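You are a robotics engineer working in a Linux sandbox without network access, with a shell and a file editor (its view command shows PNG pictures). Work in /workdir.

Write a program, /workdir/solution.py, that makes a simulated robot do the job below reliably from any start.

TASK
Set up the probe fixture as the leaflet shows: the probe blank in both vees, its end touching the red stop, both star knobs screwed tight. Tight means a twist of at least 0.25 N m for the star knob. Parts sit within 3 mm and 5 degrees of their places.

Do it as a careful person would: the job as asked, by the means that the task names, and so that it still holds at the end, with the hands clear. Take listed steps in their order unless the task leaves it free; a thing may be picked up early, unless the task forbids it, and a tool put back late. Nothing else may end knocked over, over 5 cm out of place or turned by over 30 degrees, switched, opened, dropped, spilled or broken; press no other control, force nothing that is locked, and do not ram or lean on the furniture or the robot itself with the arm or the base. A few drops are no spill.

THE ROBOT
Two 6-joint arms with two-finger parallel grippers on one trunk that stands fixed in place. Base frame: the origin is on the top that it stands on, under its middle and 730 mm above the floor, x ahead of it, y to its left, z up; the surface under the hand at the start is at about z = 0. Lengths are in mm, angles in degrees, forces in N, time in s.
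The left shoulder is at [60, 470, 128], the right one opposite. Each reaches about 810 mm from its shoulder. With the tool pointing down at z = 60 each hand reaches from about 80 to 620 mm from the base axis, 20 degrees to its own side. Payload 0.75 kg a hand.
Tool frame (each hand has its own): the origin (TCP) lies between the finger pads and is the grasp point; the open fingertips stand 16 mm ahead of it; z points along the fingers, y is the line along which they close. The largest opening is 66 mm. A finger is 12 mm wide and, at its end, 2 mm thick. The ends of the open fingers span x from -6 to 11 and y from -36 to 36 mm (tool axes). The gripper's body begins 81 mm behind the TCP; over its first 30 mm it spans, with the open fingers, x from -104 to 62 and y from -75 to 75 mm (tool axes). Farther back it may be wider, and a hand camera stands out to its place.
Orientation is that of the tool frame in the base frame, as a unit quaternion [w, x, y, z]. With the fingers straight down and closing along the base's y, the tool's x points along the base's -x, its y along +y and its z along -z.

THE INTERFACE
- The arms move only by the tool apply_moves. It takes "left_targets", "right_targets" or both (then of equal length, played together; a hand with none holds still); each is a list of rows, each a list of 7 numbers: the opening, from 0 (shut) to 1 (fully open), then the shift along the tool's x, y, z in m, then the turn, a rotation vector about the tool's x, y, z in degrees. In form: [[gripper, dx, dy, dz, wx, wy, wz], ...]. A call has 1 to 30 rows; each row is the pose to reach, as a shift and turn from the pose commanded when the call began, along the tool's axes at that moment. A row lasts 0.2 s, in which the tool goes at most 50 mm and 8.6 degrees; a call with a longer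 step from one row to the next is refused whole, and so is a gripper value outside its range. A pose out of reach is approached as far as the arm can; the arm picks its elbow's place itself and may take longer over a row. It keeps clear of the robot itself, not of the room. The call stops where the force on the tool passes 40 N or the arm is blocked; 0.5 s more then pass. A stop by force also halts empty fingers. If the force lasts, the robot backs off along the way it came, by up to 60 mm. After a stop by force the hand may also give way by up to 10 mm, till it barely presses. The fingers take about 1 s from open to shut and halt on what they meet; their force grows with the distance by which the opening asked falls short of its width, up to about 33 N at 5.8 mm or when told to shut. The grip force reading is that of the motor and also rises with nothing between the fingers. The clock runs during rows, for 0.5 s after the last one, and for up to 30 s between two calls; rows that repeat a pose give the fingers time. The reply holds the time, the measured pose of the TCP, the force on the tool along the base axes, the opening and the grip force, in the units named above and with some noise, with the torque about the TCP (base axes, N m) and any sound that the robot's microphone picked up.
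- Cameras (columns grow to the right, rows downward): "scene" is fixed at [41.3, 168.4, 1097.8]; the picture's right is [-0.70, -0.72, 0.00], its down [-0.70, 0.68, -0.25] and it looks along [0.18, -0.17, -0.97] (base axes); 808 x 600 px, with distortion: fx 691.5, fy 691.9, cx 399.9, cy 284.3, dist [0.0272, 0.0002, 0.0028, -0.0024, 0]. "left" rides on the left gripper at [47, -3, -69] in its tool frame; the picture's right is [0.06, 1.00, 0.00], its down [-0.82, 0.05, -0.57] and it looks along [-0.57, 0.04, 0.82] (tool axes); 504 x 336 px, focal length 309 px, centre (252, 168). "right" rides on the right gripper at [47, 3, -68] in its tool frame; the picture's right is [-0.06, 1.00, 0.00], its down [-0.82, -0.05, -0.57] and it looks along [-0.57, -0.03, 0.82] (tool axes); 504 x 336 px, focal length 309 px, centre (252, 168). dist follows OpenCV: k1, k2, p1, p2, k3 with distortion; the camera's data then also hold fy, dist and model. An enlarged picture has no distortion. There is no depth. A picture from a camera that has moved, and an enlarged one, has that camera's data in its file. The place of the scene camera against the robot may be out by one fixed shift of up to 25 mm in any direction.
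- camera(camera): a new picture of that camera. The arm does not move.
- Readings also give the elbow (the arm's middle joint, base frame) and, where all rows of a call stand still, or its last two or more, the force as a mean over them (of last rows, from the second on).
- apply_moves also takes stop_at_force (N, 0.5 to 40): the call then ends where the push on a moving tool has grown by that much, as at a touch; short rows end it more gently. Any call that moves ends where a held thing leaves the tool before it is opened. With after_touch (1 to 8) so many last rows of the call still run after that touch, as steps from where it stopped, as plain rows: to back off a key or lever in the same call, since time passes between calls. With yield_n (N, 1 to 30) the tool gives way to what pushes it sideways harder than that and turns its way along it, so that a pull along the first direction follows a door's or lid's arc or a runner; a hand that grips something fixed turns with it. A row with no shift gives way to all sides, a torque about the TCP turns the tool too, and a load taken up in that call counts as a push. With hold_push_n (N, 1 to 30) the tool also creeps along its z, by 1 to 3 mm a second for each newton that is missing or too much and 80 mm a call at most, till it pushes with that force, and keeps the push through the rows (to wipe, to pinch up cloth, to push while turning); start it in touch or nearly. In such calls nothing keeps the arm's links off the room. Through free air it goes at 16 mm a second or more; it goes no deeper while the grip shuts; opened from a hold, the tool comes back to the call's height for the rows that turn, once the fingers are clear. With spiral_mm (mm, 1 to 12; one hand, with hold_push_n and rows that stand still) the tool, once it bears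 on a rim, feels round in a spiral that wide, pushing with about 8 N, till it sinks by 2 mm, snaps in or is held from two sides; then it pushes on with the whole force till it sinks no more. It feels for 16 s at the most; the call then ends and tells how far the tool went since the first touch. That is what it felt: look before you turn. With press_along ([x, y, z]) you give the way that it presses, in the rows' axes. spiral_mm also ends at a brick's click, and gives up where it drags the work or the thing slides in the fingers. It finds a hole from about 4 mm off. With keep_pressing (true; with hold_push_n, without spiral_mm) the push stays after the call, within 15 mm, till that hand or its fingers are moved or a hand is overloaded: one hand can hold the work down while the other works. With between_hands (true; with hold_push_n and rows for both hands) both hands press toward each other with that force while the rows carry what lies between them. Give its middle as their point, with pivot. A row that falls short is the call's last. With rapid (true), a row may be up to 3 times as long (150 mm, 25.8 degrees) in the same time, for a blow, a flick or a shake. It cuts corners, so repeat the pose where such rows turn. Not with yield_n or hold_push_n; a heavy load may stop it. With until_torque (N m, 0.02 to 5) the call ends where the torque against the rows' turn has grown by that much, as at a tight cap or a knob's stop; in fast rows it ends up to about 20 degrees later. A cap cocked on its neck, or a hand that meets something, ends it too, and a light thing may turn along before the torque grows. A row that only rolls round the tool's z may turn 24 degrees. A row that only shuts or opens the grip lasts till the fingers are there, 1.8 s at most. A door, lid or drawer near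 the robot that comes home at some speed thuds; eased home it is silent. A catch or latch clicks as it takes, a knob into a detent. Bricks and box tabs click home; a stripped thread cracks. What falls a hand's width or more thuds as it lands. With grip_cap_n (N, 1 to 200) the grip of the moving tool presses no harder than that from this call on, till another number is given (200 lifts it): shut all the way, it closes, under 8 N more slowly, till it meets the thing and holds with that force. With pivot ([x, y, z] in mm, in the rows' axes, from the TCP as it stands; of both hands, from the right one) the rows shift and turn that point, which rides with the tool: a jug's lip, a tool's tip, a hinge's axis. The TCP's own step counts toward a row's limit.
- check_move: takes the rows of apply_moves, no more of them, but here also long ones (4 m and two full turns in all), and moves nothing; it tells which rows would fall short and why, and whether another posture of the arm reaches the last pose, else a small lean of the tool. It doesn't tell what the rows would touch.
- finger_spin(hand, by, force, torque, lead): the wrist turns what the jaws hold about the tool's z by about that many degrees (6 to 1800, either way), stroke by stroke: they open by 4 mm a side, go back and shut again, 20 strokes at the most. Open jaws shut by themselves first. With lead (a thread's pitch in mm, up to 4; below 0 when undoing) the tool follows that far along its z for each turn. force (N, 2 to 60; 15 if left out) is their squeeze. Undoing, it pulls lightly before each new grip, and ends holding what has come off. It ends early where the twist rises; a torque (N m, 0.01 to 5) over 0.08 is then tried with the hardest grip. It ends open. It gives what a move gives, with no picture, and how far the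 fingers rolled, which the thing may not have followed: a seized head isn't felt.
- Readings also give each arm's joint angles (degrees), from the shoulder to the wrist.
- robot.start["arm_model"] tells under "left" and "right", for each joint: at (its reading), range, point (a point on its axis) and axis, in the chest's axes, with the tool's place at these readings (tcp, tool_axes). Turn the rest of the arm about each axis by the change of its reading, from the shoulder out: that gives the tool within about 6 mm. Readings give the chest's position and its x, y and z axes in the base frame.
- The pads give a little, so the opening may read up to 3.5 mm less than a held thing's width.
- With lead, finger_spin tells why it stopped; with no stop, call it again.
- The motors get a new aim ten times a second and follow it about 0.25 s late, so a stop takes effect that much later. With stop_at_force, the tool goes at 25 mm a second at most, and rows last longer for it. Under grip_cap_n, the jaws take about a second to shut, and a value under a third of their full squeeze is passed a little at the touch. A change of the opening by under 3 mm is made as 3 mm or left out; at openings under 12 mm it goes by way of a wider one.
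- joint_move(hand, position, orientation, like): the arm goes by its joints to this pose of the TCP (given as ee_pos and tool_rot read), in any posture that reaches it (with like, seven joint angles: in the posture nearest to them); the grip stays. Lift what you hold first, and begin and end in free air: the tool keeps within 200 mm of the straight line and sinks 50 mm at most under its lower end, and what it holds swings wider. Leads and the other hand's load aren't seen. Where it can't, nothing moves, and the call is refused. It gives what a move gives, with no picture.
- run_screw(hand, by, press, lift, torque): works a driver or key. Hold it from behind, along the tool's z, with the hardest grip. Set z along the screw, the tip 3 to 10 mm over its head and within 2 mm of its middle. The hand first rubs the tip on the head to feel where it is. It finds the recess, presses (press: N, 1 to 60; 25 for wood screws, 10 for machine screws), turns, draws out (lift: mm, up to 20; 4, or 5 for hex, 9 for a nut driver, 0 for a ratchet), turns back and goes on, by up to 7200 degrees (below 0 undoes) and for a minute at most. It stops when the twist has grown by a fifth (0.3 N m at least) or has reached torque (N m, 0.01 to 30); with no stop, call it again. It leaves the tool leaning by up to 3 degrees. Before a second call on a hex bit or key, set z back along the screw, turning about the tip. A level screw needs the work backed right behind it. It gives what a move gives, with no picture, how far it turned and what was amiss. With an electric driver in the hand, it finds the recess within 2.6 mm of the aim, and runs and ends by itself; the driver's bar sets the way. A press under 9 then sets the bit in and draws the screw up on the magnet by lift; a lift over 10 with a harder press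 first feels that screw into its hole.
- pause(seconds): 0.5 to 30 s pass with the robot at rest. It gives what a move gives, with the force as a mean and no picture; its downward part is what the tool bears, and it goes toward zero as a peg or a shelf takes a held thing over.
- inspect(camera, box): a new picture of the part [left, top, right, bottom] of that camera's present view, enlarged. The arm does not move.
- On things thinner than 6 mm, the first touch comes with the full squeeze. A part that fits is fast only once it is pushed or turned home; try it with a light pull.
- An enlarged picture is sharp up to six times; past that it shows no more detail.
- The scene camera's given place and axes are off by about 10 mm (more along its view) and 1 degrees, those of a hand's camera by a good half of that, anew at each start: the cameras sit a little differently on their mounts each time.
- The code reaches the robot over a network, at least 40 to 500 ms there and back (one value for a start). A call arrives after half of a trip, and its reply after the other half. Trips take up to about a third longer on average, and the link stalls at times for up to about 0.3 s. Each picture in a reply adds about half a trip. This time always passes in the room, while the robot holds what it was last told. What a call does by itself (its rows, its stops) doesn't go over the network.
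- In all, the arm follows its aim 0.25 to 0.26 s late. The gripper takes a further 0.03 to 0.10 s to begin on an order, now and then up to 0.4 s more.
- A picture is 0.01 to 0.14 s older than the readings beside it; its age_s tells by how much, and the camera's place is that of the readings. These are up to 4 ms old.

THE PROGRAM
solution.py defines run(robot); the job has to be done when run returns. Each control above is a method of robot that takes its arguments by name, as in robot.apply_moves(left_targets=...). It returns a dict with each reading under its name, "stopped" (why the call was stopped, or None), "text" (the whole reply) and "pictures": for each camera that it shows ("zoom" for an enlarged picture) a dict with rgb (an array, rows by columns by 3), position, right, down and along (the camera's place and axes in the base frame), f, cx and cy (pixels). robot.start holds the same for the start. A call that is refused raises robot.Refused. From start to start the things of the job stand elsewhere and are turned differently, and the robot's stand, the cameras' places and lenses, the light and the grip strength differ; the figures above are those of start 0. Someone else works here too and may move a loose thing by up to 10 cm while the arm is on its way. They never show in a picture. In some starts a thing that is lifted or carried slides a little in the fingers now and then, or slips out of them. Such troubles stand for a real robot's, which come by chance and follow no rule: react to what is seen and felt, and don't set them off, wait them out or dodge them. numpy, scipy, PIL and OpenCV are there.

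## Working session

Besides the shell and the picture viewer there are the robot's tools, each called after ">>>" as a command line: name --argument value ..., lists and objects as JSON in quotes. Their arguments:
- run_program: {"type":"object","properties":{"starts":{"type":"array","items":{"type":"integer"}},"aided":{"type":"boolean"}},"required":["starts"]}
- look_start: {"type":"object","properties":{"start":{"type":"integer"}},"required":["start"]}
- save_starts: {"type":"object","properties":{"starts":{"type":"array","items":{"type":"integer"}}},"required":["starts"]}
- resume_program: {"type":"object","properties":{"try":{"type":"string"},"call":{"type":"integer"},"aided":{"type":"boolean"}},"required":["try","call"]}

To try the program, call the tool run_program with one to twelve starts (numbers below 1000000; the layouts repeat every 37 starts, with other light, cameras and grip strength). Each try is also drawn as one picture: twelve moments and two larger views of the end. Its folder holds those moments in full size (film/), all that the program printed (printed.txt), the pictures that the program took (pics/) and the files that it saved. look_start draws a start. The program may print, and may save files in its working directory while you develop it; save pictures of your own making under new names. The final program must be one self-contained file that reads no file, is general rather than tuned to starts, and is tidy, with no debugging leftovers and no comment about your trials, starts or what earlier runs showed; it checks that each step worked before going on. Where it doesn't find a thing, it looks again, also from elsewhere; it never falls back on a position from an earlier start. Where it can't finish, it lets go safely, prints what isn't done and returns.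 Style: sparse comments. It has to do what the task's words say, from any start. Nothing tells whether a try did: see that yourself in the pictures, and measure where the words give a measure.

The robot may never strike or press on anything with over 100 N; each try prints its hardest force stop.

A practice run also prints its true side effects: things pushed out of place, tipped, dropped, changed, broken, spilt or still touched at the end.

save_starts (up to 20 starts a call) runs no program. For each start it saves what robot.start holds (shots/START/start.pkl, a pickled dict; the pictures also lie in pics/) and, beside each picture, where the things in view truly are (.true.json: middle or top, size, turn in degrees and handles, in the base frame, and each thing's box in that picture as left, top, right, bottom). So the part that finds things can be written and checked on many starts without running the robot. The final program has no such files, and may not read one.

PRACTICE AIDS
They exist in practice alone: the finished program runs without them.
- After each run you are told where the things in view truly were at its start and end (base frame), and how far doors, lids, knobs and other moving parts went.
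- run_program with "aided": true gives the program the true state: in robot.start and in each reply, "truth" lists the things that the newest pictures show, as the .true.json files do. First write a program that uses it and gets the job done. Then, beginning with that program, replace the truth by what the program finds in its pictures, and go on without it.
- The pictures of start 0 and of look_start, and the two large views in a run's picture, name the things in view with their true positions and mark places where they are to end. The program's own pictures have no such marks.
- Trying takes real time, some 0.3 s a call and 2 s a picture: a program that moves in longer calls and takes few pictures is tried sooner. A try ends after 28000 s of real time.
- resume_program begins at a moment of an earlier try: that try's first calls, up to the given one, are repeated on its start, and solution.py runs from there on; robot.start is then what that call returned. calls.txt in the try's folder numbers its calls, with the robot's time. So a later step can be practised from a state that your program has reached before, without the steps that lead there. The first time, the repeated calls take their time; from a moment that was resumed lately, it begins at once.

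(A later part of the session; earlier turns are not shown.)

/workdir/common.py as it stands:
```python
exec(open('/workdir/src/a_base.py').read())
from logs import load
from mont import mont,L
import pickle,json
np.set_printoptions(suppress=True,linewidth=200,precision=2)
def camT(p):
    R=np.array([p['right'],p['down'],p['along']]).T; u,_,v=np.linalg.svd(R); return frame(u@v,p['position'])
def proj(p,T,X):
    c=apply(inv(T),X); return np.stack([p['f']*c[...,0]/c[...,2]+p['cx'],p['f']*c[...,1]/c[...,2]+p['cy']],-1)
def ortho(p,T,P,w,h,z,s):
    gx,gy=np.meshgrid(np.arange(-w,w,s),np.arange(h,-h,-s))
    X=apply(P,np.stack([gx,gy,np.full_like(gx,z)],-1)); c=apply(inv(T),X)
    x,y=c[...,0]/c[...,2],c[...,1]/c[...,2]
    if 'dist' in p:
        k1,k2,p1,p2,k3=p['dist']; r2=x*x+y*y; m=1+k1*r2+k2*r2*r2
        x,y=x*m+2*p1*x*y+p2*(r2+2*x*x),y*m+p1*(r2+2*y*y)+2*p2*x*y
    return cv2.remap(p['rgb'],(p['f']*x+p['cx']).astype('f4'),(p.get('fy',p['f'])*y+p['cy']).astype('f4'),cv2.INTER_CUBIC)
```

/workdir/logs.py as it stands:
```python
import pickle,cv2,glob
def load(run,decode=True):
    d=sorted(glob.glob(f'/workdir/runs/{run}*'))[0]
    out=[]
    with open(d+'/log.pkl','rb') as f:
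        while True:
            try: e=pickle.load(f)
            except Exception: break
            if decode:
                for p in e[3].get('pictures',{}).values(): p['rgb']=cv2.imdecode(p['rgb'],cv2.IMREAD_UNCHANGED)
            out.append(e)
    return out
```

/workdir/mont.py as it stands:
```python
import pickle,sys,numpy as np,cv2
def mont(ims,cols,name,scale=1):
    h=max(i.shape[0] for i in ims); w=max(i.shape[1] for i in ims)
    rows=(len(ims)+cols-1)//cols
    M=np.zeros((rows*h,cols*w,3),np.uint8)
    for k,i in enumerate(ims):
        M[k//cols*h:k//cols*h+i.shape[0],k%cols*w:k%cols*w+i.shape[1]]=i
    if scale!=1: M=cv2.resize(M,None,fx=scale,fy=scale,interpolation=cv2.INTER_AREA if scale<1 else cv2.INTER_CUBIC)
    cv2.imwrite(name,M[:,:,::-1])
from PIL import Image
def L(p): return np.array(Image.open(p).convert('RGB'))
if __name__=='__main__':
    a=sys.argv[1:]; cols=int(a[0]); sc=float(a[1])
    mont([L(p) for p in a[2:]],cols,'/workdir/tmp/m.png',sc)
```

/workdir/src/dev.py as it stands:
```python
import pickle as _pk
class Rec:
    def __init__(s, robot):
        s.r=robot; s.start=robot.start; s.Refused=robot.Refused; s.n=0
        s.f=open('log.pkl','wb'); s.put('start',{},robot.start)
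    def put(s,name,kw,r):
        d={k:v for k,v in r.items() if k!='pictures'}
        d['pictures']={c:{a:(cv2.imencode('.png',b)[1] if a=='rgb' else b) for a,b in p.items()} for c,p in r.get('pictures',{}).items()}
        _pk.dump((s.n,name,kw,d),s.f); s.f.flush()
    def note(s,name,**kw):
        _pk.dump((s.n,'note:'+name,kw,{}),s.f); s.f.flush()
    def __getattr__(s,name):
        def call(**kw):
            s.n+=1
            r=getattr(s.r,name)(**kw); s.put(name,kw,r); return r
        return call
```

>>> run_program --starts '[0,1,4,9,11,14,16,20,28,32,34,36]' --aided true

```text
start 0: the program ran to its end; ended at 426 s after 276 calls; force stops 0; side effects: none; picture: runs/007_start0/film.png
truly, at the start (base frame, mm): tooling plate middle [250.0, 57.0, 37.0], turned 36.0 degrees; dowel pin middle [224.0, 452.0, 24.0], turned -59.0 degrees; dowel pin middle [254.0, 223.0, 4.0], turned -155.0 degrees; dowelled vee block middle [445.0, 436.0, 20.0], turned 65.0 degrees; heel post middle [374.0, -287.0, 31.0], turned -155.0 degrees; strap clamp middle [272.0, -157.0, 15.0], turned 71.0 degrees; thick washer middle [237.0, -315.0, 19.0], turned -90.0 degrees; dowelled vee block middle [345.0, 469.0, 20.0], turned -77.0 degrees; heel post middle [246.0, -265.0, 31.0], turned 19.0 degrees; strap clamp middle [261.0, -221.0, 15.0], turned 104.0 degrees; thick washer middle [237.0, -355.0, 19.0], turned -90.0 degrees; end stop middle [499.0, -368.0, 10.0], turned 88.0 degrees; height setter middle [346.0, -215.0, 26.0], turned -67.0 degrees; probe blank middle [401.0, 363.0, 31.0], turned -90.0 degrees; star knob middle [411.0, -145.0, 22.0], turned 125.0 degrees; star knob middle [354.0, -344.0, 22.0], turned 28.0 degrees
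truly, at the end (base frame, mm): tooling plate middle [250.0, 57.0, 37.0], turned 36.0 degrees; dowel pin middle [224.0, 452.0, 24.0], turned -59.0 degrees; dowel pin middle [291.0, 366.0, 24.0], turned -172.0 degrees; dowel pin middle [273.0, 309.0, 24.0], turned -118.0 degrees; dowel pin middle [254.0, 223.0, 4.0], turned -155.0 degrees; dowelled vee block middle [445.0, 436.0, 20.0], turned 65.0 degrees; heel post middle [374.0, -287.0, 31.0], turned -155.0 degrees; strap clamp middle [272.0, -157.0, 15.0], turned 71.0 degrees; thick washer middle [237.0, -315.0, 19.0], turned -90.0 degrees; dowelled vee block middle [345.0, 469.0, 20.0], turned -77.0 degrees; heel post middle [246.0, -265.0, 31.0], turned 19.0 degrees; strap clamp middle [261.0, -221.0, 15.0], turned 104.0 degrees; thick washer middle [237.0, -355.0, 19.0], turned -90.0 degrees; end stop middle [499.0, -368.0, 10.0], turned 88.0 degrees; height setter middle [346.0, -215.0, 26.0], turned -67.0 degrees; probe blank middle [401.0, 363.0, 31.0], turned -90.0 degrees

start 1: the program ran to its end; ended at 338 s after 276 calls; force stops 0; side effects: none; picture: runs/007_start1/film.png
truly, at the start (base frame, mm): tooling plate middle [400.0, 77.0, 37.0], turned -108.0 degrees; dowel pin middle [264.0, 432.0, 24.0], turned 167.0 degrees; dowel pin middle [240.0, 454.0, 24.0], turned 68.0 degrees; dowel pin middle [334.0, 273.0, 24.0], turned 28.0 degrees; dowelled vee block middle [505.0, 417.0, 18.0], turned 112.0 degrees; heel post middle [429.0, -338.0, 31.0], turned -162.0 degrees; strap clamp middle [336.0, -165.0, 15.0], turned -90.0 degrees; thick washer middle [287.0, -315.0, 19.0], turned -90.0 degrees; dowelled vee block middle [506.0, 300.0, 18.0], turned 67.0 degrees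; heel post middle [501.0, -388.0, 22.0], turned -128.0 degrees; strap clamp middle [255.0, -179.0, 15.0], turned -165.0 degrees; thick washer middle [287.0, -355.0, 19.0], turned -90.0 degrees; end stop middle [480.0, -249.0, 31.0], turned 16.0 degrees; height setter middle [384.0, -245.0, 26.0], turned -107.0 degrees; probe blank middle [445.0, 365.0, 31.0], turned -90.0 degrees; star knob middle [332.0, -431.0, 13.0], turned 180.0 degrees
truly, at the end (base frame, mm): tooling plate middle [400.0, 77.0, 37.0], turned -108.0 degrees; dowel pin middle [264.0, 432.0, 24.0], turned 167.0 degrees; dowel pin middle [313.0, 299.0, 24.0], turned -126.0 degrees; dowel pin middle [334.0, 273.0, 24.0], turned 28.0 degrees; dowelled vee block middle [505.0, 417.0, 18.0], turned 112.0 degrees; heel post middle [429.0, -338.0, 31.0], turned -162.0 degrees; strap clamp middle [336.0, -165.0, 15.0], turned -90.0 degrees; thick washer middle [287.0, -315.0, 19.0], turned -90.0 degrees; dowelled vee block middle [506.0, 300.0, 18.0], turned 67.0 degrees; heel post middle [501.0, -388.0, 22.0], turned -128.0 degrees; strap clamp middle [255.0, -179.0, 15.0], turned -165.0 degrees; thick washer middle [287.0, -355.0, 19.0], turned -90.0 degrees; end stop middle [480.0, -249.0, 31.0], turned 16.0 degrees; height setter middle [384.0, -245.0, 26.0], turned -107.0 degrees; probe blank middle [445.0, 365.0, 31.0], turned -90.0 degrees; star knob middle [332.0, -431.0, 13.0], turned 180.0 degrees

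start 4: the program ran to its end; ended at 408 s after 268 calls; force stops 0; side effects: none; picture: runs/007_start4/film.png
truly, at the start (base frame, mm): tooling plate middle [234.0, 55.0, 37.0], turned 135.0 degrees; dowel pin middle [241.0, 464.0, 24.0], turned -29.0 degrees; dowel pin middle [196.0, 476.0, 24.0], turned -35.0 degrees; dowelled vee block middle [448.0, 404.0, 18.0], turned -58.0 degrees; heel post middle [372.0, -331.0, 31.0], turned 17.0 degrees; strap clamp middle [214.0, -177.0, 15.0], turned -112.0 degrees; thick washer middle [232.0, -335.0, 19.0], turned -83.0 degrees; dowelled vee block middle [430.0, 290.0, 20.0], turned -45.0 degrees; heel post middle [370.0, -382.0, 31.0], turned -137.0 degrees; strap clamp middle [270.0, -235.0, 15.0], turned -83.0 degrees; thick washer middle [237.0, -375.0, 19.0], turned -83.0 degrees; end stop middle [384.0, -106.0, 22.0], turned 175.0 degrees; height setter middle [431.0, -297.0, 26.0], turned -111.0 degrees; probe blank middle [390.0, 358.0, 31.0], turned -92.0 degrees; star knob middle [297.0, -303.0, 22.0], turned 2.0 degrees; star knob middle [297.0, -379.0, 22.0], turned 5.0 degrees
truly, at the end (base frame, mm): tooling plate middle [234.0, 55.0, 37.0], turned 135.0 degrees; dowel pin middle [241.0, 464.0, 24.0], turned -29.0 degrees; dowel pin middle [196.0, 476.0, 24.0], turned -35.0 degrees; dowel pin middle [262.0, 307.0, 24.0], turned 154.0 degrees; dowel pin middle [283.0, 358.0, 24.0], turned -92.0 degrees; dowelled vee block middle [448.0, 404.0, 18.0], turned -58.0 degrees; heel post middle [372.0, -331.0, 31.0], turned 17.0 degrees; strap clamp middle [214.0, -177.0, 15.0], turned -112.0 degrees; thick washer middle [232.0, -335.0, 19.0], turned -83.0 degrees; dowelled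 vee block middle [430.0, 290.0, 20.0], turned -45.0 degrees; heel post middle [370.0, -382.0, 31.0], turned -137.0 degrees; strap clamp middle [270.0, -235.0, 15.0], turned -83.0 degrees; thick washer middle [237.0, -375.0, 19.0], turned -83.0 degrees; end stop middle [384.0, -106.0, 22.0], turned 175.0 degrees; height setter middle [431.0, -297.0, 26.0], turned -111.0 degrees; probe blank middle [390.0, 358.0, 31.0], turned -92.0 degrees

start 9: the program ran to its end; ended at 326 s after 260 calls; force stops 0; side effects: none; picture: runs/007_start9/film.png
truly, at the start (base frame, mm): tooling plate middle [265.0, 120.0, 37.0], turned 165.0 degrees; dowel pin middle [197.0, 485.0, 24.0], turned -36.0 degrees; dowel pin middle [260.0, 388.0, 24.0], turned 21.0 degrees; dowel pin middle [251.0, 361.0, 24.0], turned -21.0 degrees; dowel pin middle [259.0, 326.0, 24.0], turned 36.0 degrees; dowelled vee block middle [320.0, 477.0, 20.0], turned -158.0 degrees; heel post middle [351.0, -190.0, 31.0], turned 11.0 degrees; strap clamp middle [206.0, -137.0, 15.0], turned -131.0 degrees; thick washer middle [235.0, -320.0, 19.0], turned -89.0 degrees; dowelled vee block middle [425.0, 331.0, 20.0], turned -89.0 degrees; heel post middle [408.0, -124.0, 14.0], turned 141.0 degrees; strap clamp middle [281.0, -224.0, 15.0], turned -89.0 degrees; thick washer middle [236.0, -360.0, 19.0], turned -89.0 degrees; end stop middle [282.0, -305.0, 31.0], turned 83.0 degrees; height setter middle [358.0, -340.0, 26.0], turned -63.0 degrees; probe blank middle [382.0, 379.0, 31.0], turned -89.0 degrees
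truly, at the end (base frame, mm): tooling plate middle [265.0, 120.0, 37.0], turned 165.0 degrees; dowel pin middle [197.0, 485.0, 24.0], turned -36.0 degrees; dowel pin middle [260.0, 388.0, 24.0], turned 21.0 degrees; dowel pin middle [251.0, 361.0, 24.0], turned -21.0 degrees; dowel pin middle [259.0, 326.0, 24.0], turned 36.0 degrees; dowelled vee block middle [320.0, 477.0, 20.0], turned -158.0 degrees; heel post middle [351.0, -190.0, 31.0], turned 11.0 degrees; strap clamp middle [206.0, -137.0, 15.0], turned -131.0 degrees; thick washer middle [235.0, -320.0, 19.0], turned -89.0 degrees; dowelled vee block middle [425.0, 331.0, 20.0], turned -89.0 degrees; heel post middle [408.0, -124.0, 14.0], turned 141.0 degrees; strap clamp middle [281.0, -224.0, 15.0], turned -89.0 degrees; thick washer middle [236.0, -360.0, 19.0], turned -89.0 degrees; end stop middle [282.0, -305.0, 31.0], turned 83.0 degrees; height setter middle [358.0, -340.0, 26.0], turned -63.0 degrees; probe blank middle [382.0, 379.0, 31.0], turned -89.0 degrees

start 11: the program ran to its end; ended at 324 s after 244 calls; force stops 2, the hardest at 44 N; side effects: none; picture: runs/007_start11/film.png
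truly, at the start (base frame, mm): tooling plate middle [284.0, -26.0, 37.0], turned -45.0 degrees; dowel pin middle [219.0, 332.0, 24.0], turned 58.0 degrees; dowel pin middle [177.0, 387.0, 15.0], turned -166.0 degrees; dowel pin middle [281.0, 143.0, 24.0], turned -10.0 degrees; dowel pin middle [266.0, 166.0, 24.0], turned -87.0 degrees; dowelled vee block middle [441.0, 198.0, 20.0], turned 28.0 degrees; heel post middle [264.0, -408.0, 31.0], turned -125.0 degrees; strap clamp middle [246.0, -237.0, 13.0], turned -54.0 degrees; thick washer middle [223.0, -428.0, 19.0], turned -94.0 degrees; dowelled vee block middle [351.0, 383.0, 20.0], turned 174.0 degrees; heel post middle [356.0, -316.0, 17.0], turned 87.0 degrees; strap clamp middle [279.0, -336.0, 15.0], turned -94.0 degrees; thick washer middle [220.0, -468.0, 19.0], turned -94.0 degrees; end stop middle [403.0, -201.0, 10.0], turned -14.0 degrees; height setter middle [444.0, -364.0, 17.0], turned 109.0 degrees; probe blank middle [395.0, 265.0, 31.0], turned -90.0 degrees
truly, at the end (base frame, mm): tooling plate middle [284.0, -26.0, 37.0], turned -45.0 degrees; dowel pin middle [219.0, 332.0, 24.0], turned 58.0 degrees; dowel pin middle [177.0, 387.0, 15.0], turned -166.0 degrees; dowel pin middle [281.0, 143.0, 24.0], turned -10.0 degrees; dowel pin middle [266.0, 166.0, 24.0], turned -87.0 degrees; dowelled vee block middle [441.0, 198.0, 20.0], turned 28.0 degrees; heel post middle [264.0, -408.0, 31.0], turned -125.0 degrees; strap clamp middle [246.0, -237.0, 13.0], turned -54.0 degrees; thick washer middle [223.0, -428.0, 19.0], turned -94.0 degrees; dowelled vee block middle [351.0, 383.0, 20.0], turned 174.0 degrees; heel post middle [356.0, -316.0, 17.0], turned 87.0 degrees; strap clamp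 middle [279.0, -336.0, 15.0], turned -94.0 degrees; thick washer middle [220.0, -468.0, 19.0], turned -94.0 degrees; end stop middle [403.0, -201.0, 10.0], turned -14.0 degrees; height setter middle [444.0, -364.0, 17.0], turned 109.0 degrees; probe blank middle [395.0, 265.0, 31.0], turned -90.0 degrees
stopped stopped in row 7 (left hand): the arm was blocked (upper arm on something outside); the commanded pose is now the measured one
stopped stopped in row 3 (left hand): the arm was blocked (upper arm on something outside); the commanded pose is now the measured one
stopped stopped in row 11 (left hand): the arm was blocked (upper arm on something outside); the commanded pose is now the measured one
stopped stopped in row 7 (left hand): the force on the tool passed its limit at 40 N (the readings are from after the stop); the commanded pose is now the measured one
stopped stopped in row 5 (left hand): the force on the tool passed its limit at 44 N (the readings are from after the stop); the commanded pose is now the measured one
stopped stopped in row 3 (left hand): the arm was blocked (upper arm on something outside); the commanded pose is now the measured one
stopped stopped in row 2 (left hand): the arm was blocked (upper arm on something outside); the commanded pose is now the measured one

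start 14: the program ran to its end; ended at 294 s after 260 calls; force stops 0; side effects: none; picture: runs/007_start14/film.png
truly, at the start (base frame, mm): tooling plate middle [359.0, -12.0, 37.0], turned 72.0 degrees; dowel pin middle [287.0, 387.0, 24.0], turned -168.0 degrees; dowel pin middle [293.0, 288.0, 24.0], turned -11.0 degrees; dowel pin middle [244.0, 185.0, 15.0], turned -41.0 degrees; dowelled vee block middle [330.0, 209.0, 20.0], turned -92.0 degrees; heel post middle [312.0, -162.0, 8.0], turned -135.0 degrees; strap clamp middle [286.0, -215.0, 15.0], turned -90.0 degrees; thick washer middle [237.0, -365.0, 19.0], turned -90.0 degrees; dowelled vee block middle [344.0, 306.0, 20.0], turned -137.0 degrees; heel post middle [273.0, -379.0, 31.0], turned -157.0 degrees; strap clamp middle [286.0, -270.0, 15.0], turned -90.0 degrees; thick washer middle [237.0, -405.0, 19.0], turned -90.0 degrees; end stop middle [428.0, -156.0, 22.0], turned 29.0 degrees; height setter middle [453.0, -399.0, 17.0], turned -122.0 degrees; probe blank middle [416.0, 329.0, 31.0], turned -89.0 degrees; star knob middle [289.0, -318.0, 22.0], turned 10.0 degrees
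truly, at the end (base frame, mm): tooling plate middle [359.0, -12.0, 37.0], turned 72.0 degrees; dowel pin middle [287.0, 387.0, 24.0], turned -168.0 degrees; dowel pin middle [188.0, 433.0, 4.0], turned 91.0 degrees; dowel pin middle [293.0, 288.0, 24.0], turned -11.0 degrees; dowel pin middle [244.0, 185.0, 15.0], turned -41.0 degrees; dowelled vee block middle [330.0, 209.0, 20.0], turned -92.0 degrees; heel post middle [312.0, -162.0, 8.0], turned -135.0 degrees; strap clamp middle [286.0, -215.0, 15.0], turned -90.0 degrees; thick washer middle [237.0, -365.0, 19.0], turned -90.0 degrees; dowelled vee block middle [344.0, 306.0, 20.0], turned -137.0 degrees; heel post middle [273.0, -379.0, 31.0], turned -157.0 degrees; strap clamp middle [286.0, -270.0, 15.0], turned -90.0 degrees; thick washer middle [237.0, -405.0, 19.0], turned -90.0 degrees; end stop middle [428.0, -156.0, 22.0], turned 29.0 degrees; height setter middle [453.0, -399.0, 17.0], turned -122.0 degrees; probe blank middle [416.0, 329.0, 31.0], turned -89.0 degrees

start 16: the program ran to its end; ended at 294 s after 260 calls; force stops 0; side effects: none; picture: runs/007_start16/film.png
truly, at the start (base frame, mm): tooling plate middle [400.0, -22.0, 37.0], turned 96.0 degrees; dowel pin middle [148.0, 358.0, 15.0], turned -77.0 degrees; dowel pin middle [289.0, 309.0, 24.0], turned 113.0 degrees; dowel pin middle [312.0, 249.0, 24.0], turned -94.0 degrees; dowel pin middle [320.0, 176.0, 24.0], turned 40.0 degrees; dowelled vee block middle [387.0, 314.0, 20.0], turned -94.0 degrees; heel post middle [413.0, -410.0, 17.0], turned 91.0 degrees; strap clamp middle [264.0, -237.0, 15.0], turned 147.0 degrees; thick washer middle [287.0, -415.0, 19.0], turned -90.0 degrees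; dowelled vee block middle [421.0, 250.0, 20.0], turned -37.0 degrees; heel post middle [412.0, -319.0, 17.0], turned -89.0 degrees; strap clamp middle [345.0, -222.0, 13.0], turned 162.0 degrees; thick washer middle [287.0, -455.0, 19.0], turned -90.0 degrees; end stop middle [501.0, -392.0, 22.0], turned 20.0 degrees; height setter middle [420.0, -179.0, 17.0], turned -175.0 degrees; probe blank middle [463.0, 263.0, 31.0], turned -94.0 degrees
truly, at the end (base frame, mm): tooling plate middle [400.0, -22.0, 37.0], turned 96.0 degrees; dowel pin middle [148.0, 358.0, 15.0], turned -77.0 degrees; dowel pin middle [289.0, 309.0, 24.0], turned 113.0 degrees; dowel pin middle [312.0, 249.0, 24.0], turned -94.0 degrees; dowel pin middle [320.0, 176.0, 24.0], turned 40.0 degrees; dowelled vee block middle [387.0, 314.0, 20.0], turned -94.0 degrees; heel post middle [413.0, -410.0, 17.0], turned 91.0 degrees; strap clamp middle [264.0, -237.0, 15.0], turned 147.0 degrees; thick washer middle [287.0, -415.0, 19.0], turned -90.0 degrees; dowelled vee block middle [421.0, 250.0, 20.0], turned -37.0 degrees; heel post middle [412.0, -319.0, 17.0], turned -89.0 degrees; strap clamp middle [345.0, -222.0, 13.0], turned 162.0 degrees; thick washer middle [287.0, -455.0, 19.0], turned -90.0 degrees; end stop middle [501.0, -392.0, 22.0], turned 20.0 degrees; height setter middle [420.0, -179.0, 17.0], turned -175.0 degrees; probe blank middle [463.0, 263.0, 31.0], turned -94.0 degrees

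start 20: the program ran to its end; ended at 371 s after 268 calls; force stops 0; side effects: none; picture: runs/007_start20/film.png
truly, at the start (base frame, mm): tooling plate middle [301.0, 17.0, 37.0], turned 38.0 degrees; dowel pin middle [327.0, 175.0, 4.0], turned -176.0 degrees; dowel pin middle [307.0, 217.0, 24.0], turned 132.0 degrees; dowelled vee block middle [394.0, 378.0, 20.0], turned -138.0 degrees; heel post middle [468.0, -192.0, 31.0], turned 147.0 degrees; strap clamp middle [262.0, -171.0, 13.0], turned -152.0 degrees; thick washer middle [287.0, -365.0, 19.0], turned -90.0 degrees; dowelled vee block middle [403.0, 250.0, 20.0], turned -89.0 degrees; heel post middle [423.0, -334.0, 31.0], turned -164.0 degrees; strap clamp middle [278.0, -267.0, 15.0], turned -107.0 degrees; thick washer middle [287.0, -405.0, 19.0], turned -90.0 degrees; end stop middle [501.0, -260.0, 22.0], turned 44.0 degrees; height setter middle [433.0, -429.0, 26.0], turned -63.0 degrees; probe blank middle [445.0, 315.0, 31.0], turned -90.0 degrees; star knob middle [513.0, -330.0, 15.0], turned 99.0 degrees; star knob middle [340.0, -336.0, 22.0], turned -48.0 degrees
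truly, at the end (base frame, mm): tooling plate middle [301.0, 17.0, 37.0], turned 38.0 degrees; dowel pin middle [226.0, 433.0, 15.0], turned 164.0 degrees; dowel pin middle [276.0, 432.0, 24.0], turned -76.0 degrees; dowel pin middle [327.0, 175.0, 4.0], turned -176.0 degrees; dowel pin middle [307.0, 217.0, 24.0], turned 132.0 degrees; dowelled vee block middle [394.0, 378.0, 20.0], turned -138.0 degrees; heel post middle [468.0, -192.0, 31.0], turned 147.0 degrees; strap clamp middle [262.0, -171.0, 13.0], turned -152.0 degrees; thick washer middle [287.0, -365.0, 19.0], turned -90.0 degrees; dowelled vee block middle [403.0, 250.0, 20.0], turned -89.0 degrees; heel post middle [423.0, -334.0, 31.0], turned -164.0 degrees; strap clamp middle [278.0, -267.0, 15.0], turned -107.0 degrees; thick washer middle [287.0, -405.0, 19.0], turned -90.0 degrees; end stop middle [501.0, -260.0, 22.0], turned 44.0 degrees; height setter middle [433.0, -429.0, 26.0], turned -63.0 degrees; probe blank middle [445.0, 315.0, 31.0], turned -90.0 degrees

start 28: the program ran to its end; ended at 281 s after 244 calls; force stops 0; side effects: none; picture: runs/007_start28/film.png
truly, at the start (base frame, mm): tooling plate middle [227.0, -20.0, 37.0], turned -71.0 degrees; dowel pin middle [107.0, 354.0, 15.0], turned 165.0 degrees; dowel pin middle [290.0, 162.0, 24.0], turned -9.0 degrees; dowelled vee block middle [346.0, 165.0, 20.0], turned -83.0 degrees; heel post middle [440.0, -477.0, 31.0], turned 93.0 degrees; strap clamp middle [174.0, -333.0, 13.0], turned 85.0 degrees; thick washer middle [237.0, -415.0, 19.0], turned -90.0 degrees; dowelled vee block middle [317.0, 381.0, 20.0], turned -61.0 degrees; heel post middle [440.0, -311.0, 31.0], turned -36.0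 degrees; strap clamp middle [269.0, -211.0, 6.0], turned -85.0 degrees; thick washer middle [237.0, -455.0, 19.0], turned -90.0 degrees; end stop middle [339.0, -322.0, 31.0], turned -104.0 degrees; height setter middle [433.0, -349.0, 26.0], turned -91.0 degrees; probe blank middle [395.0, 265.0, 31.0], turned -90.0 degrees; star knob middle [470.0, -260.0, 20.0], turned 89.0 degrees; star knob middle [349.0, -463.0, 22.0], turned -42.0 degrees
truly, at the end (base frame, mm): tooling plate middle [227.0, -20.0, 37.0], turned -71.0 degrees; dowel pin middle [107.0, 354.0, 15.0], turned 165.0 degrees; dowel pin middle [290.0, 162.0, 24.0], turned -9.0 degrees; dowel pin middle [269.0, 210.0, 24.0], turned -146.0 degrees; dowelled vee block middle [346.0, 165.0, 20.0], turned -83.0 degrees; heel post middle [440.0, -477.0, 31.0], turned 93.0 degrees; strap clamp middle [174.0, -333.0, 13.0], turned 85.0 degrees; thick washer middle [237.0, -415.0, 19.0], turned -90.0 degrees; dowelled vee block middle [317.0, 381.0, 20.0], turned -61.0 degrees; heel post middle [440.0, -311.0, 31.0], turned -36.0 degrees; strap clamp middle [269.0, -211.0, 6.0], turned -85.0 degrees; thick washer middle [237.0, -455.0, 19.0], turned -90.0 degrees; end stop middle [339.0, -322.0, 31.0], turned -104.0 degrees; height setter middle [433.0, -349.0, 26.0], turned -91.0 degrees; probe blank middle [395.0, 265.0, 31.0], turned -90.0 degrees; star knob middle [470.0, -260.0, 20.0], turned 89.0 degrees

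start 32: the program ran to its end; ended at 279 s after 236 calls; force stops 0; side effects: none; picture: runs/007_start32/film.png
truly, at the start (base frame, mm): tooling plate middle [249.0, -27.0, 37.0], turned 124.0 degrees; dowel pin middle [246.0, 370.0, 24.0], turned -10.0 degrees; dowel pin middle [84.0, 364.0, 15.0], turned -94.0 degrees; dowel pin middle [245.0, 240.0, 24.0], turned -90.0 degrees; dowel pin middle [287.0, 198.0, 24.0], turned -132.0 degrees; dowelled vee block middle [443.0, 344.0, 20.0], turned 59.0 degrees; heel post middle [321.0, -227.0, 22.0], turned 166.0 degrees; strap clamp middle [287.0, -273.0, 15.0], turned -89.0 degrees; thick washer middle [240.0, -423.0, 19.0], turned -89.0 degrees; dowelled vee block middle [304.0, 379.0, 20.0], turned -118.0 degrees; heel post middle [373.0, -442.0, 31.0], turned -73.0 degrees; strap clamp middle [212.0, -334.0, 15.0], turned 125.0 degrees; thick washer middle [241.0, -463.0, 19.0], turned -89.0 degrees; end stop middle [425.0, -460.0, 31.0], turned 107.0 degrees; height setter middle [496.0, -248.0, 17.0], turned 112.0 degrees; probe blank middle [395.0, 265.0, 31.0], turned -90.0 degrees
truly, at the end (base frame, mm): tooling plate middle [249.0, -27.0, 37.0], turned 124.0 degrees; dowel pin middle [246.0, 370.0, 24.0], turned -10.0 degrees; dowel pin middle [84.0, 364.0, 15.0], turned -94.0 degrees; dowel pin middle [245.0, 240.0, 24.0], turned -90.0 degrees; dowel pin middle [287.0, 198.0, 24.0], turned -132.0 degrees; dowelled vee block middle [443.0, 344.0, 20.0], turned 59.0 degrees; heel post middle [321.0, -227.0, 22.0], turned 166.0 degrees; strap clamp middle [287.0, -273.0, 15.0], turned -89.0 degrees; thick washer middle [240.0, -423.0, 19.0], turned -89.0 degrees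; dowelled vee block middle [304.0, 379.0, 20.0], turned -118.0 degrees; heel post middle [373.0, -442.0, 31.0], turned -73.0 degrees; strap clamp middle [212.0, -334.0, 15.0], turned 125.0 degrees; thick washer middle [241.0, -463.0, 19.0], turned -89.0 degrees; end stop middle [425.0, -460.0, 31.0], turned 107.0 degrees; height setter middle [496.0, -248.0, 17.0], turned 112.0 degrees; probe blank middle [395.0, 265.0, 31.0], turned -90.0 degrees

start 34: the program ran to its end; ended at 369 s after 268 calls; force stops 0; side effects: none; picture: runs/007_start34/film.png
truly, at the start (base frame, mm): tooling plate middle [329.0, -4.0, 37.0], turned 177.0 degrees; dowel pin middle [316.0, 412.0, 24.0], turned -50.0 degrees; dowel pin middle [264.0, 445.0, 24.0], turned -136.0 degrees; dowel pin middle [297.0, 250.0, 24.0], turned 154.0 degrees; dowel pin middle [295.0, 290.0, 24.0], turned -90.0 degrees; dowelled vee block middle [389.0, 458.0, 20.0], turned -102.0 degrees; heel post middle [475.0, -125.0, 22.0], turned -166.0 degrees; strap clamp middle [332.0, -163.0, 15.0], turned -91.0 degrees; thick washer middle [280.0, -312.0, 19.0], turned -91.0 degrees; dowelled vee block middle [350.0, 236.0, 19.0], turned -7.0 degrees; heel post middle [348.0, -375.0, 31.0], turned 152.0 degrees; strap clamp middle [224.0, -233.0, 11.0], turned -1.0 degrees; thick washer middle [280.0, -352.0, 19.0], turned -91.0 degrees; end stop middle [427.0, -201.0, 31.0], turned 135.0 degrees; height setter middle [569.0, -371.0, 12.0], turned 100.0 degrees; probe blank middle [445.0, 365.0, 31.0], turned -90.0 degrees
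truly, at the end (base frame, mm): tooling plate middle [329.0, -4.0, 37.0], turned 177.0 degrees; dowel pin middle [316.0, 412.0, 24.0], turned -50.0 degrees; dowel pin middle [264.0, 445.0, 24.0], turned -136.0 degrees; dowel pin middle [297.0, 250.0, 24.0], turned 154.0 degrees; dowel pin middle [295.0, 290.0, 24.0], turned -90.0 degrees; dowelled vee block middle [389.0, 458.0, 20.0], turned -102.0 degrees; heel post middle [475.0, -125.0, 22.0], turned -166.0 degrees; strap clamp middle [332.0, -163.0, 15.0], turned -91.0 degrees; thick washer middle [280.0, -312.0, 19.0], turned -91.0 degrees; dowelled vee block middle [350.0, 236.0, 19.0], turned -7.0 degrees; heel post middle [348.0, -375.0, 31.0], turned 152.0 degrees; strap clamp middle [224.0, -233.0, 11.0], turned -1.0 degrees; thick washer middle [280.0, -352.0, 19.0], turned -91.0 degrees; end stop middle [427.0, -201.0, 31.0], turned 135.0 degrees; height setter middle [569.0, -371.0, 12.0], turned 100.0 degrees; probe blank middle [445.0, 365.0, 31.0], turned -90.0 degrees

start 36: the program ran to its end; ended at 317 s after 260 calls; force stops 0; side effects: none; picture: runs/007_start36/film.png
truly, at the start (base frame, mm): tooling plate middle [356.0, 85.0, 37.0], turned -4.0 degrees; dowel pin middle [311.0, 432.0, 24.0], turned -34.0 degrees; dowel pin middle [333.0, 322.0, 24.0], turned 141.0 degrees; dowel pin middle [311.0, 206.0, 24.0], turned -110.0 degrees; dowel pin middle [337.0, 215.0, 24.0], turned 152.0 degrees; dowelled vee block middle [359.0, 410.0, 20.0], turned 10.0 degrees; heel post middle [500.0, -371.0, 22.0], turned -152.0 degrees; strap clamp middle [336.0, -215.0, 15.0], turned -90.0 degrees; thick washer middle [287.0, -365.0, 19.0], turned -90.0 degrees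; dowelled vee block middle [510.0, 255.0, 17.0], turned -163.0 degrees; heel post middle [400.0, -333.0, 31.0], turned 124.0 degrees; strap clamp middle [298.0, -288.0, 15.0], turned -41.0 degrees; thick washer middle [287.0, -405.0, 19.0], turned -90.0 degrees; end stop middle [420.0, -240.0, 31.0], turned -2.0 degrees; height setter middle [343.0, -437.0, 17.0], turned 50.0 degrees; probe blank middle [445.0, 315.0, 31.0], turned -90.0 degrees
truly, at the end (base frame, mm): tooling plate middle [356.0, 85.0, 37.0], turned -4.0 degrees; dowel pin middle [311.0, 432.0, 24.0], turned -34.0 degrees; dowel pin middle [333.0, 322.0, 24.0], turned 141.0 degrees; dowel pin middle [311.0, 206.0, 24.0], turned -110.0 degrees; dowel pin middle [337.0, 215.0, 24.0], turned 152.0 degrees; dowelled vee block middle [359.0, 410.0, 20.0], turned 10.0 degrees; heel post middle [500.0, -371.0, 22.0], turned -152.0 degrees; strap clamp middle [336.0, -215.0, 15.0], turned -90.0 degrees; thick washer middle [287.0, -365.0, 19.0], turned -90.0 degrees; dowelled vee block middle [510.0, 255.0, 17.0], turned -163.0 degrees; heel post middle [400.0, -333.0, 31.0], turned 124.0 degrees; strap clamp middle [298.0, -288.0, 15.0], turned -41.0 degrees; thick washer middle [287.0, -405.0, 19.0], turned -90.0 degrees; end stop middle [420.0, -240.0, 31.0], turned -2.0 degrees; height setter middle [343.0, -437.0, 17.0], turned 50.0 degrees; probe blank middle [445.0, 315.0, 31.0], turned -90.0 degrees
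```

```bash
cd /workdir; ls -l --time-style=full-iso runs/007*/solution.py runs/007*/log.pkl | cut -c24-; df -h /workdir | tail -1
```

```text
t 25603514 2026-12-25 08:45:42.878207804 +0000 runs/007_start0/log.pkl
t     8144 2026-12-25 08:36:10.628221763 +0000 runs/007_start0/solution.py
t 28807383 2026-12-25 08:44:54.246206128 +0000 runs/007_start1/log.pkl
t     8144 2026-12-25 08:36:45.613505075 +0000 runs/007_start1/solution.py
t 22053901 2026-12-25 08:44:44.870205805 +0000 runs/007_start11/log.pkl
t     8144 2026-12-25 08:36:48.325586614 +0000 runs/007_start11/solution.py
t 23835684 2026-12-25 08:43:22.942202981 +0000 runs/007_start14/log.pkl
t     8144 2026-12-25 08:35:37.530313324 +0000 runs/007_start14/solution.py
t 23230985 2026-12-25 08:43:31.810894424 +0000 runs/007_start16/log.pkl
t     8144 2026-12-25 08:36:12.765348231 +0000 runs/007_start16/solution.py
t 23663355 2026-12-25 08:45:40.678207728 +0000 runs/007_start20/log.pkl
t     8144 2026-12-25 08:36:48.042073065 +0000 runs/007_start20/solution.py
t 22508553 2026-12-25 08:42:47.634201764 +0000 runs/007_start28/log.pkl
t     8144 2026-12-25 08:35:37.176992799 +0000 runs/007_start28/solution.py
t 22855031 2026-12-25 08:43:39.598203555 +0000 runs/007_start32/log.pkl
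t     8144 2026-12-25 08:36:44.824878082 +0000 runs/007_start32/solution.py
t 29139139 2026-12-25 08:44:24.594205106 +0000 runs/007_start34/log.pkl
t     8144 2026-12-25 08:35:37.345063926 +0000 runs/007_start34/solution.py
t 25751781 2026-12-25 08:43:28.878203186 +0000 runs/007_start36/log.pkl
t     8144 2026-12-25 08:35:37.117917988 +0000 runs/007_start36/solution.py
t 26644895 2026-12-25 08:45:40.066207707 +0000 runs/007_start4/log.pkl
t     8144 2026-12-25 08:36:12.958952102 +0000 runs/007_start4/solution.py
t 22121971 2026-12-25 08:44:00.134204263 +0000 runs/007_start9/log.pkl
t     8144 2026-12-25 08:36:10.620079464 +0000 runs/007_start9/solution.py
/dev/vda        252G  2.7G   79G   4% /
```

```bash
cd /workdir
python3 - <<'E'
from common import *
Lg=load('007_start11',False)
for i,(n,name,kw,r) in enumerate(Lg):
    if name=='apply_moves' and r['stopped']: print(n,r['time_s'],r['left_ee_pos'],r['left_joint angles'],r['left_elbow'],r['left_ft_force'], Lg[i+1][2]['T'][:3,3])
E
ls runs/007_start11/film; python3 mont.py 2 0.8 runs/007_start11/film/0[12]*.png
```

```text
78 109.2 [219.9, 350.4, 122.0] [38.3, -26.4, 0.0, 136.2, -1.5, 71.0, -3.0] [-3.0, 520.0, 422.9] [1.0, 2.5, -0.7] [203.03 329.46 118.2 ]
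82 112.5 [219.1, 344.9, 122.4] [39.8, -25.3, 0.0, 135.4, -1.7, 71.4, -5.7] [3.1, 518.0, 425.1] [1.4, -1.9, 0.8] [285.44 158.55 118.2 ]
90 123.7 [200.1, 331.2, 112.9] [46.5, -23.4, 0.0, 136.0, -1.8, 71.8, 29.0] [14.9, 517.0, 426.9] [-2.2, 2.4, -1.0] [270.42 181.56 118.2 ]
114 151.8 [161.7, 530.7, 134.2] [-25.2, -47.2, 0.0, 145.2, -3.3, 81.9, 123.3] [-103.1, 394.2, 376.0] [-0.2, 0.4, -0.8] [392.6  280.99 125.2 ]
118 155.5 [167.3, 523.4, 135.2] [-25.9, -47.1, 0.0, 144.9, -0.3, 81.6, 144.5] [-101.8, 392.2, 376.0] [-2.6, -7.8, 1.9] [379.67 259.86 125.2 ]
122 159.1 [184.1, 460.2, 190.7] [5.9, -47.0, 0.0, 134.3, -0.8, 91.7, 160.5] [-117.9, 488.9, 376.1] [0.5, 1.1, 1.7] [300. 330. 200.]
123 160.2 [183.6, 473.3, 191.3] [5.9, -47.0, 0.0, 134.3, -4.6, 92.2, 163.6] [-117.9, 488.9, 376.1] [-1.5, 1.7, -1.4] [280. 500. 230.]
00_0s.png
01_18s.png
02_43s.png
03_62s.png
04_83s.png
05_106s.png
06_126s.png
07_157s.png
08_187s.png
09_222s.png
10_279s.png
11_324s.png
```

View /workdir/tmp/m.png

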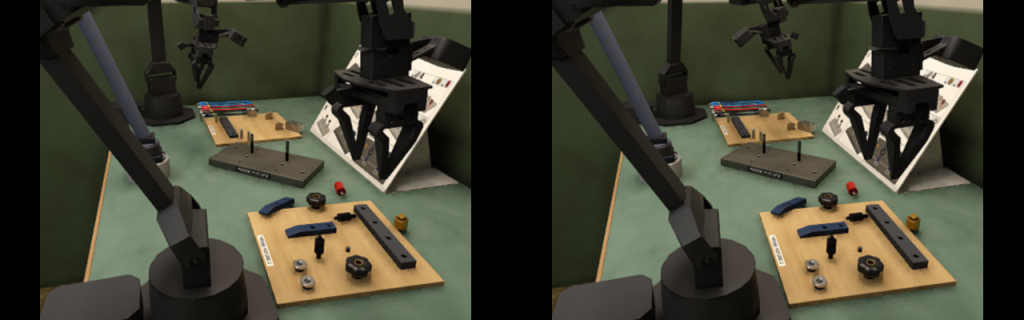

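```bash
cd /workdir
cat > shots.py <<'E'
from common import *
def shots(run):
    Lg=load(run); out=[]; truth=None; tag=None
    for i,(n,name,kw,r) in enumerate(Lg):
        if name=='note:shot': tag=kw
        if name=='note:truth': truth=kw['things']
        if name in('apply_moves','pause'): last=r
        if name in('camera','inspect'):
            out.append(dict(tag=tag['tag'],thing=tag.get('thing'),side=kw['camera'],p=list(r['pictures'].values())[0],read=last,zoom=name=='inspect'))
    return Lg[0][3],out,truth
E
python3 - <<'E'
from shots import *
ims=[]
for st in (9,20,28):
    s,S,tr=shots(f'007_start{st}')
    for h in ('left','right'):
        v=[x for x in S if x['tag']=='survey' and x['side']==h]
        ims+= [v[k]['p']['rgb'] for k in ((7,10) if st!=20 else (0,9))]
mont(ims,4,'tmp/m.png',1)
E
```

```text
(no output)
```

View /workdir/tmp/m.png

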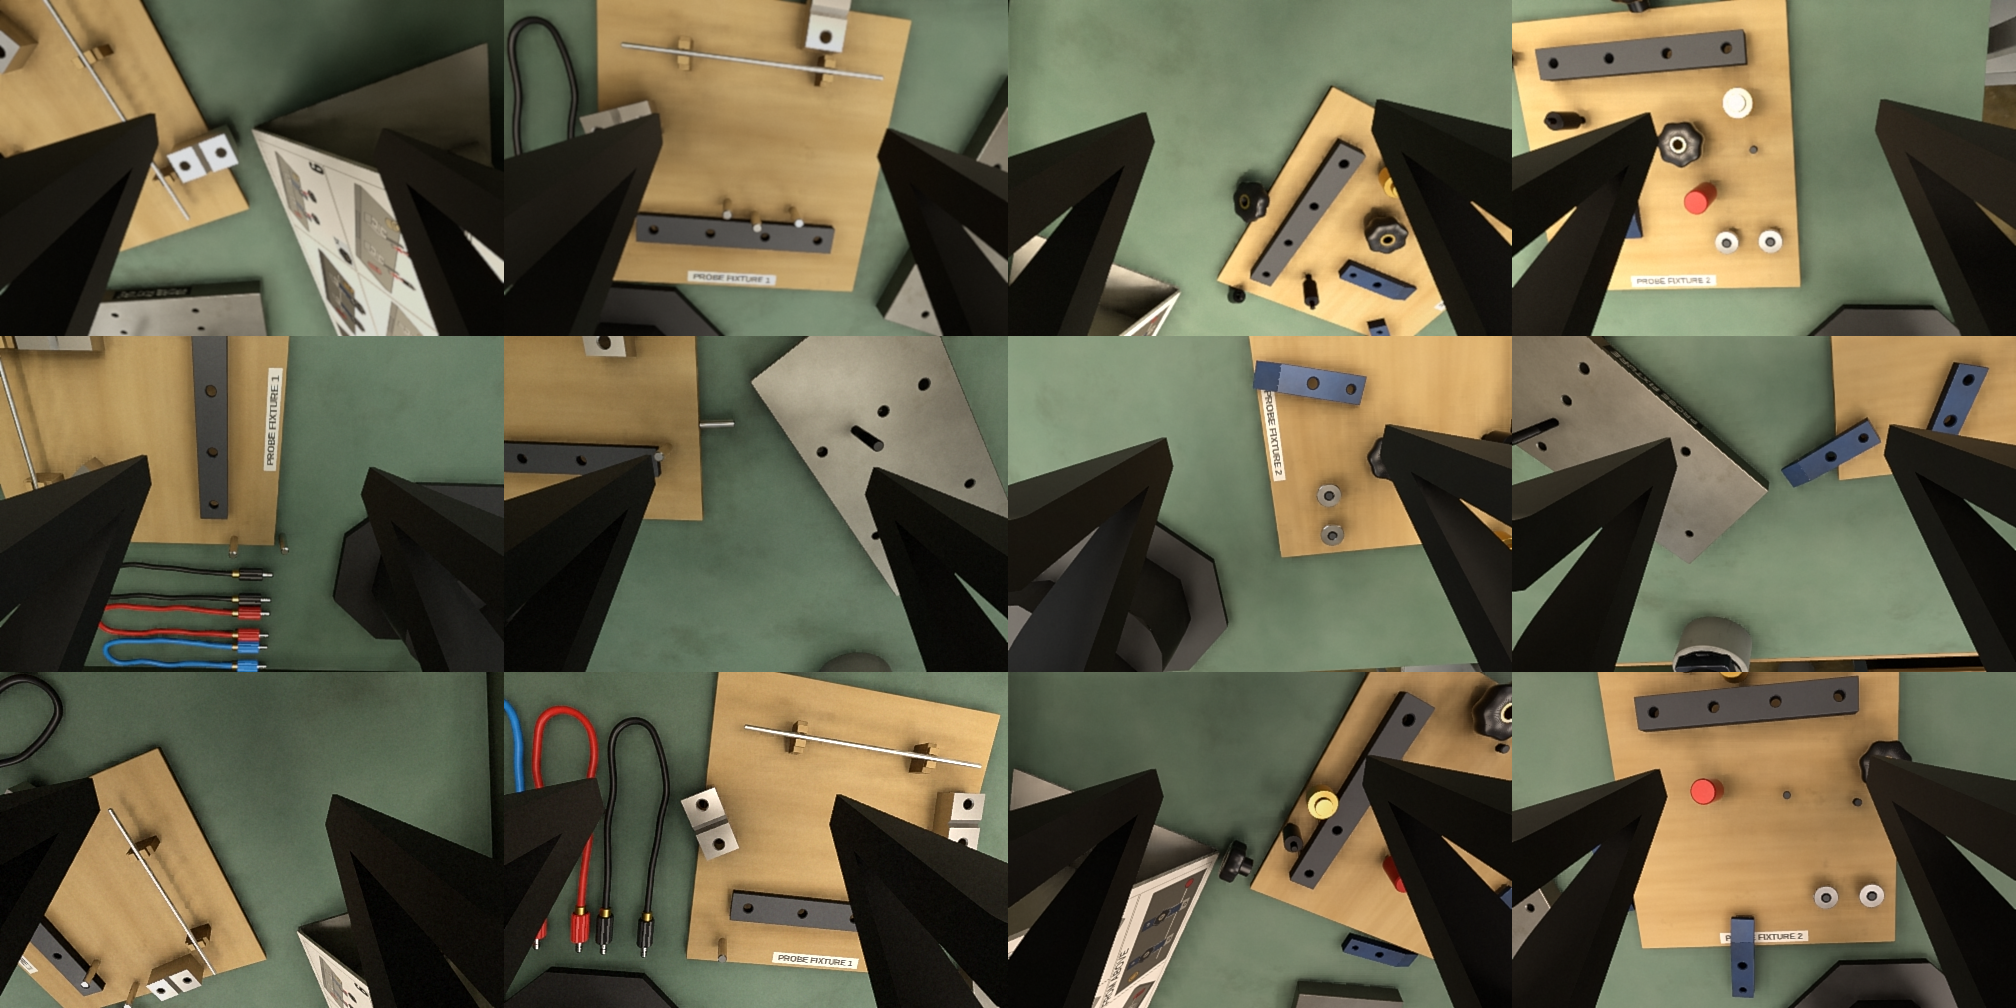

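```bash
cd /workdir; python3 - <<'E'
from shots import *
by={}
for st in (0,1,4,9,11,14,16,20,28,32,34,36):
    s,S,tr=shots(f'007_start{st}')
    for x in S:
        if x['tag']=='close' and x['zoom']: by.setdefault(x['thing']['name'],[]).append((st,x['thing']['tilt'],x['p']['rgb'][28:308,112:392].copy()))
pickle.dump(by,open('tmp/by.pkl','wb'))
rng=np.random.default_rng(0); ims=[]
for n,k in (('dowel pin',10),('dowelled vee block',5),('heel post',4),('end stop',3),('height setter',4),('star knob',4),('strap clamp',3),('thick washer',2)):
    l=by[n]; t=[x for x in l if x[1]]; u=[x for x in l if not x[1]]
    sel=[t[i] for i in rng.permutation(len(t))[:k//2 if n!='dowel pin' else 2]]; sel+=[u[i] for i in rng.permutation(len(u))[:k-len(sel)]]
    ims+=[x[2] for x in sel]
mont(ims,7,'tmp/m.png',1)
E
```

```text
(no output)
```

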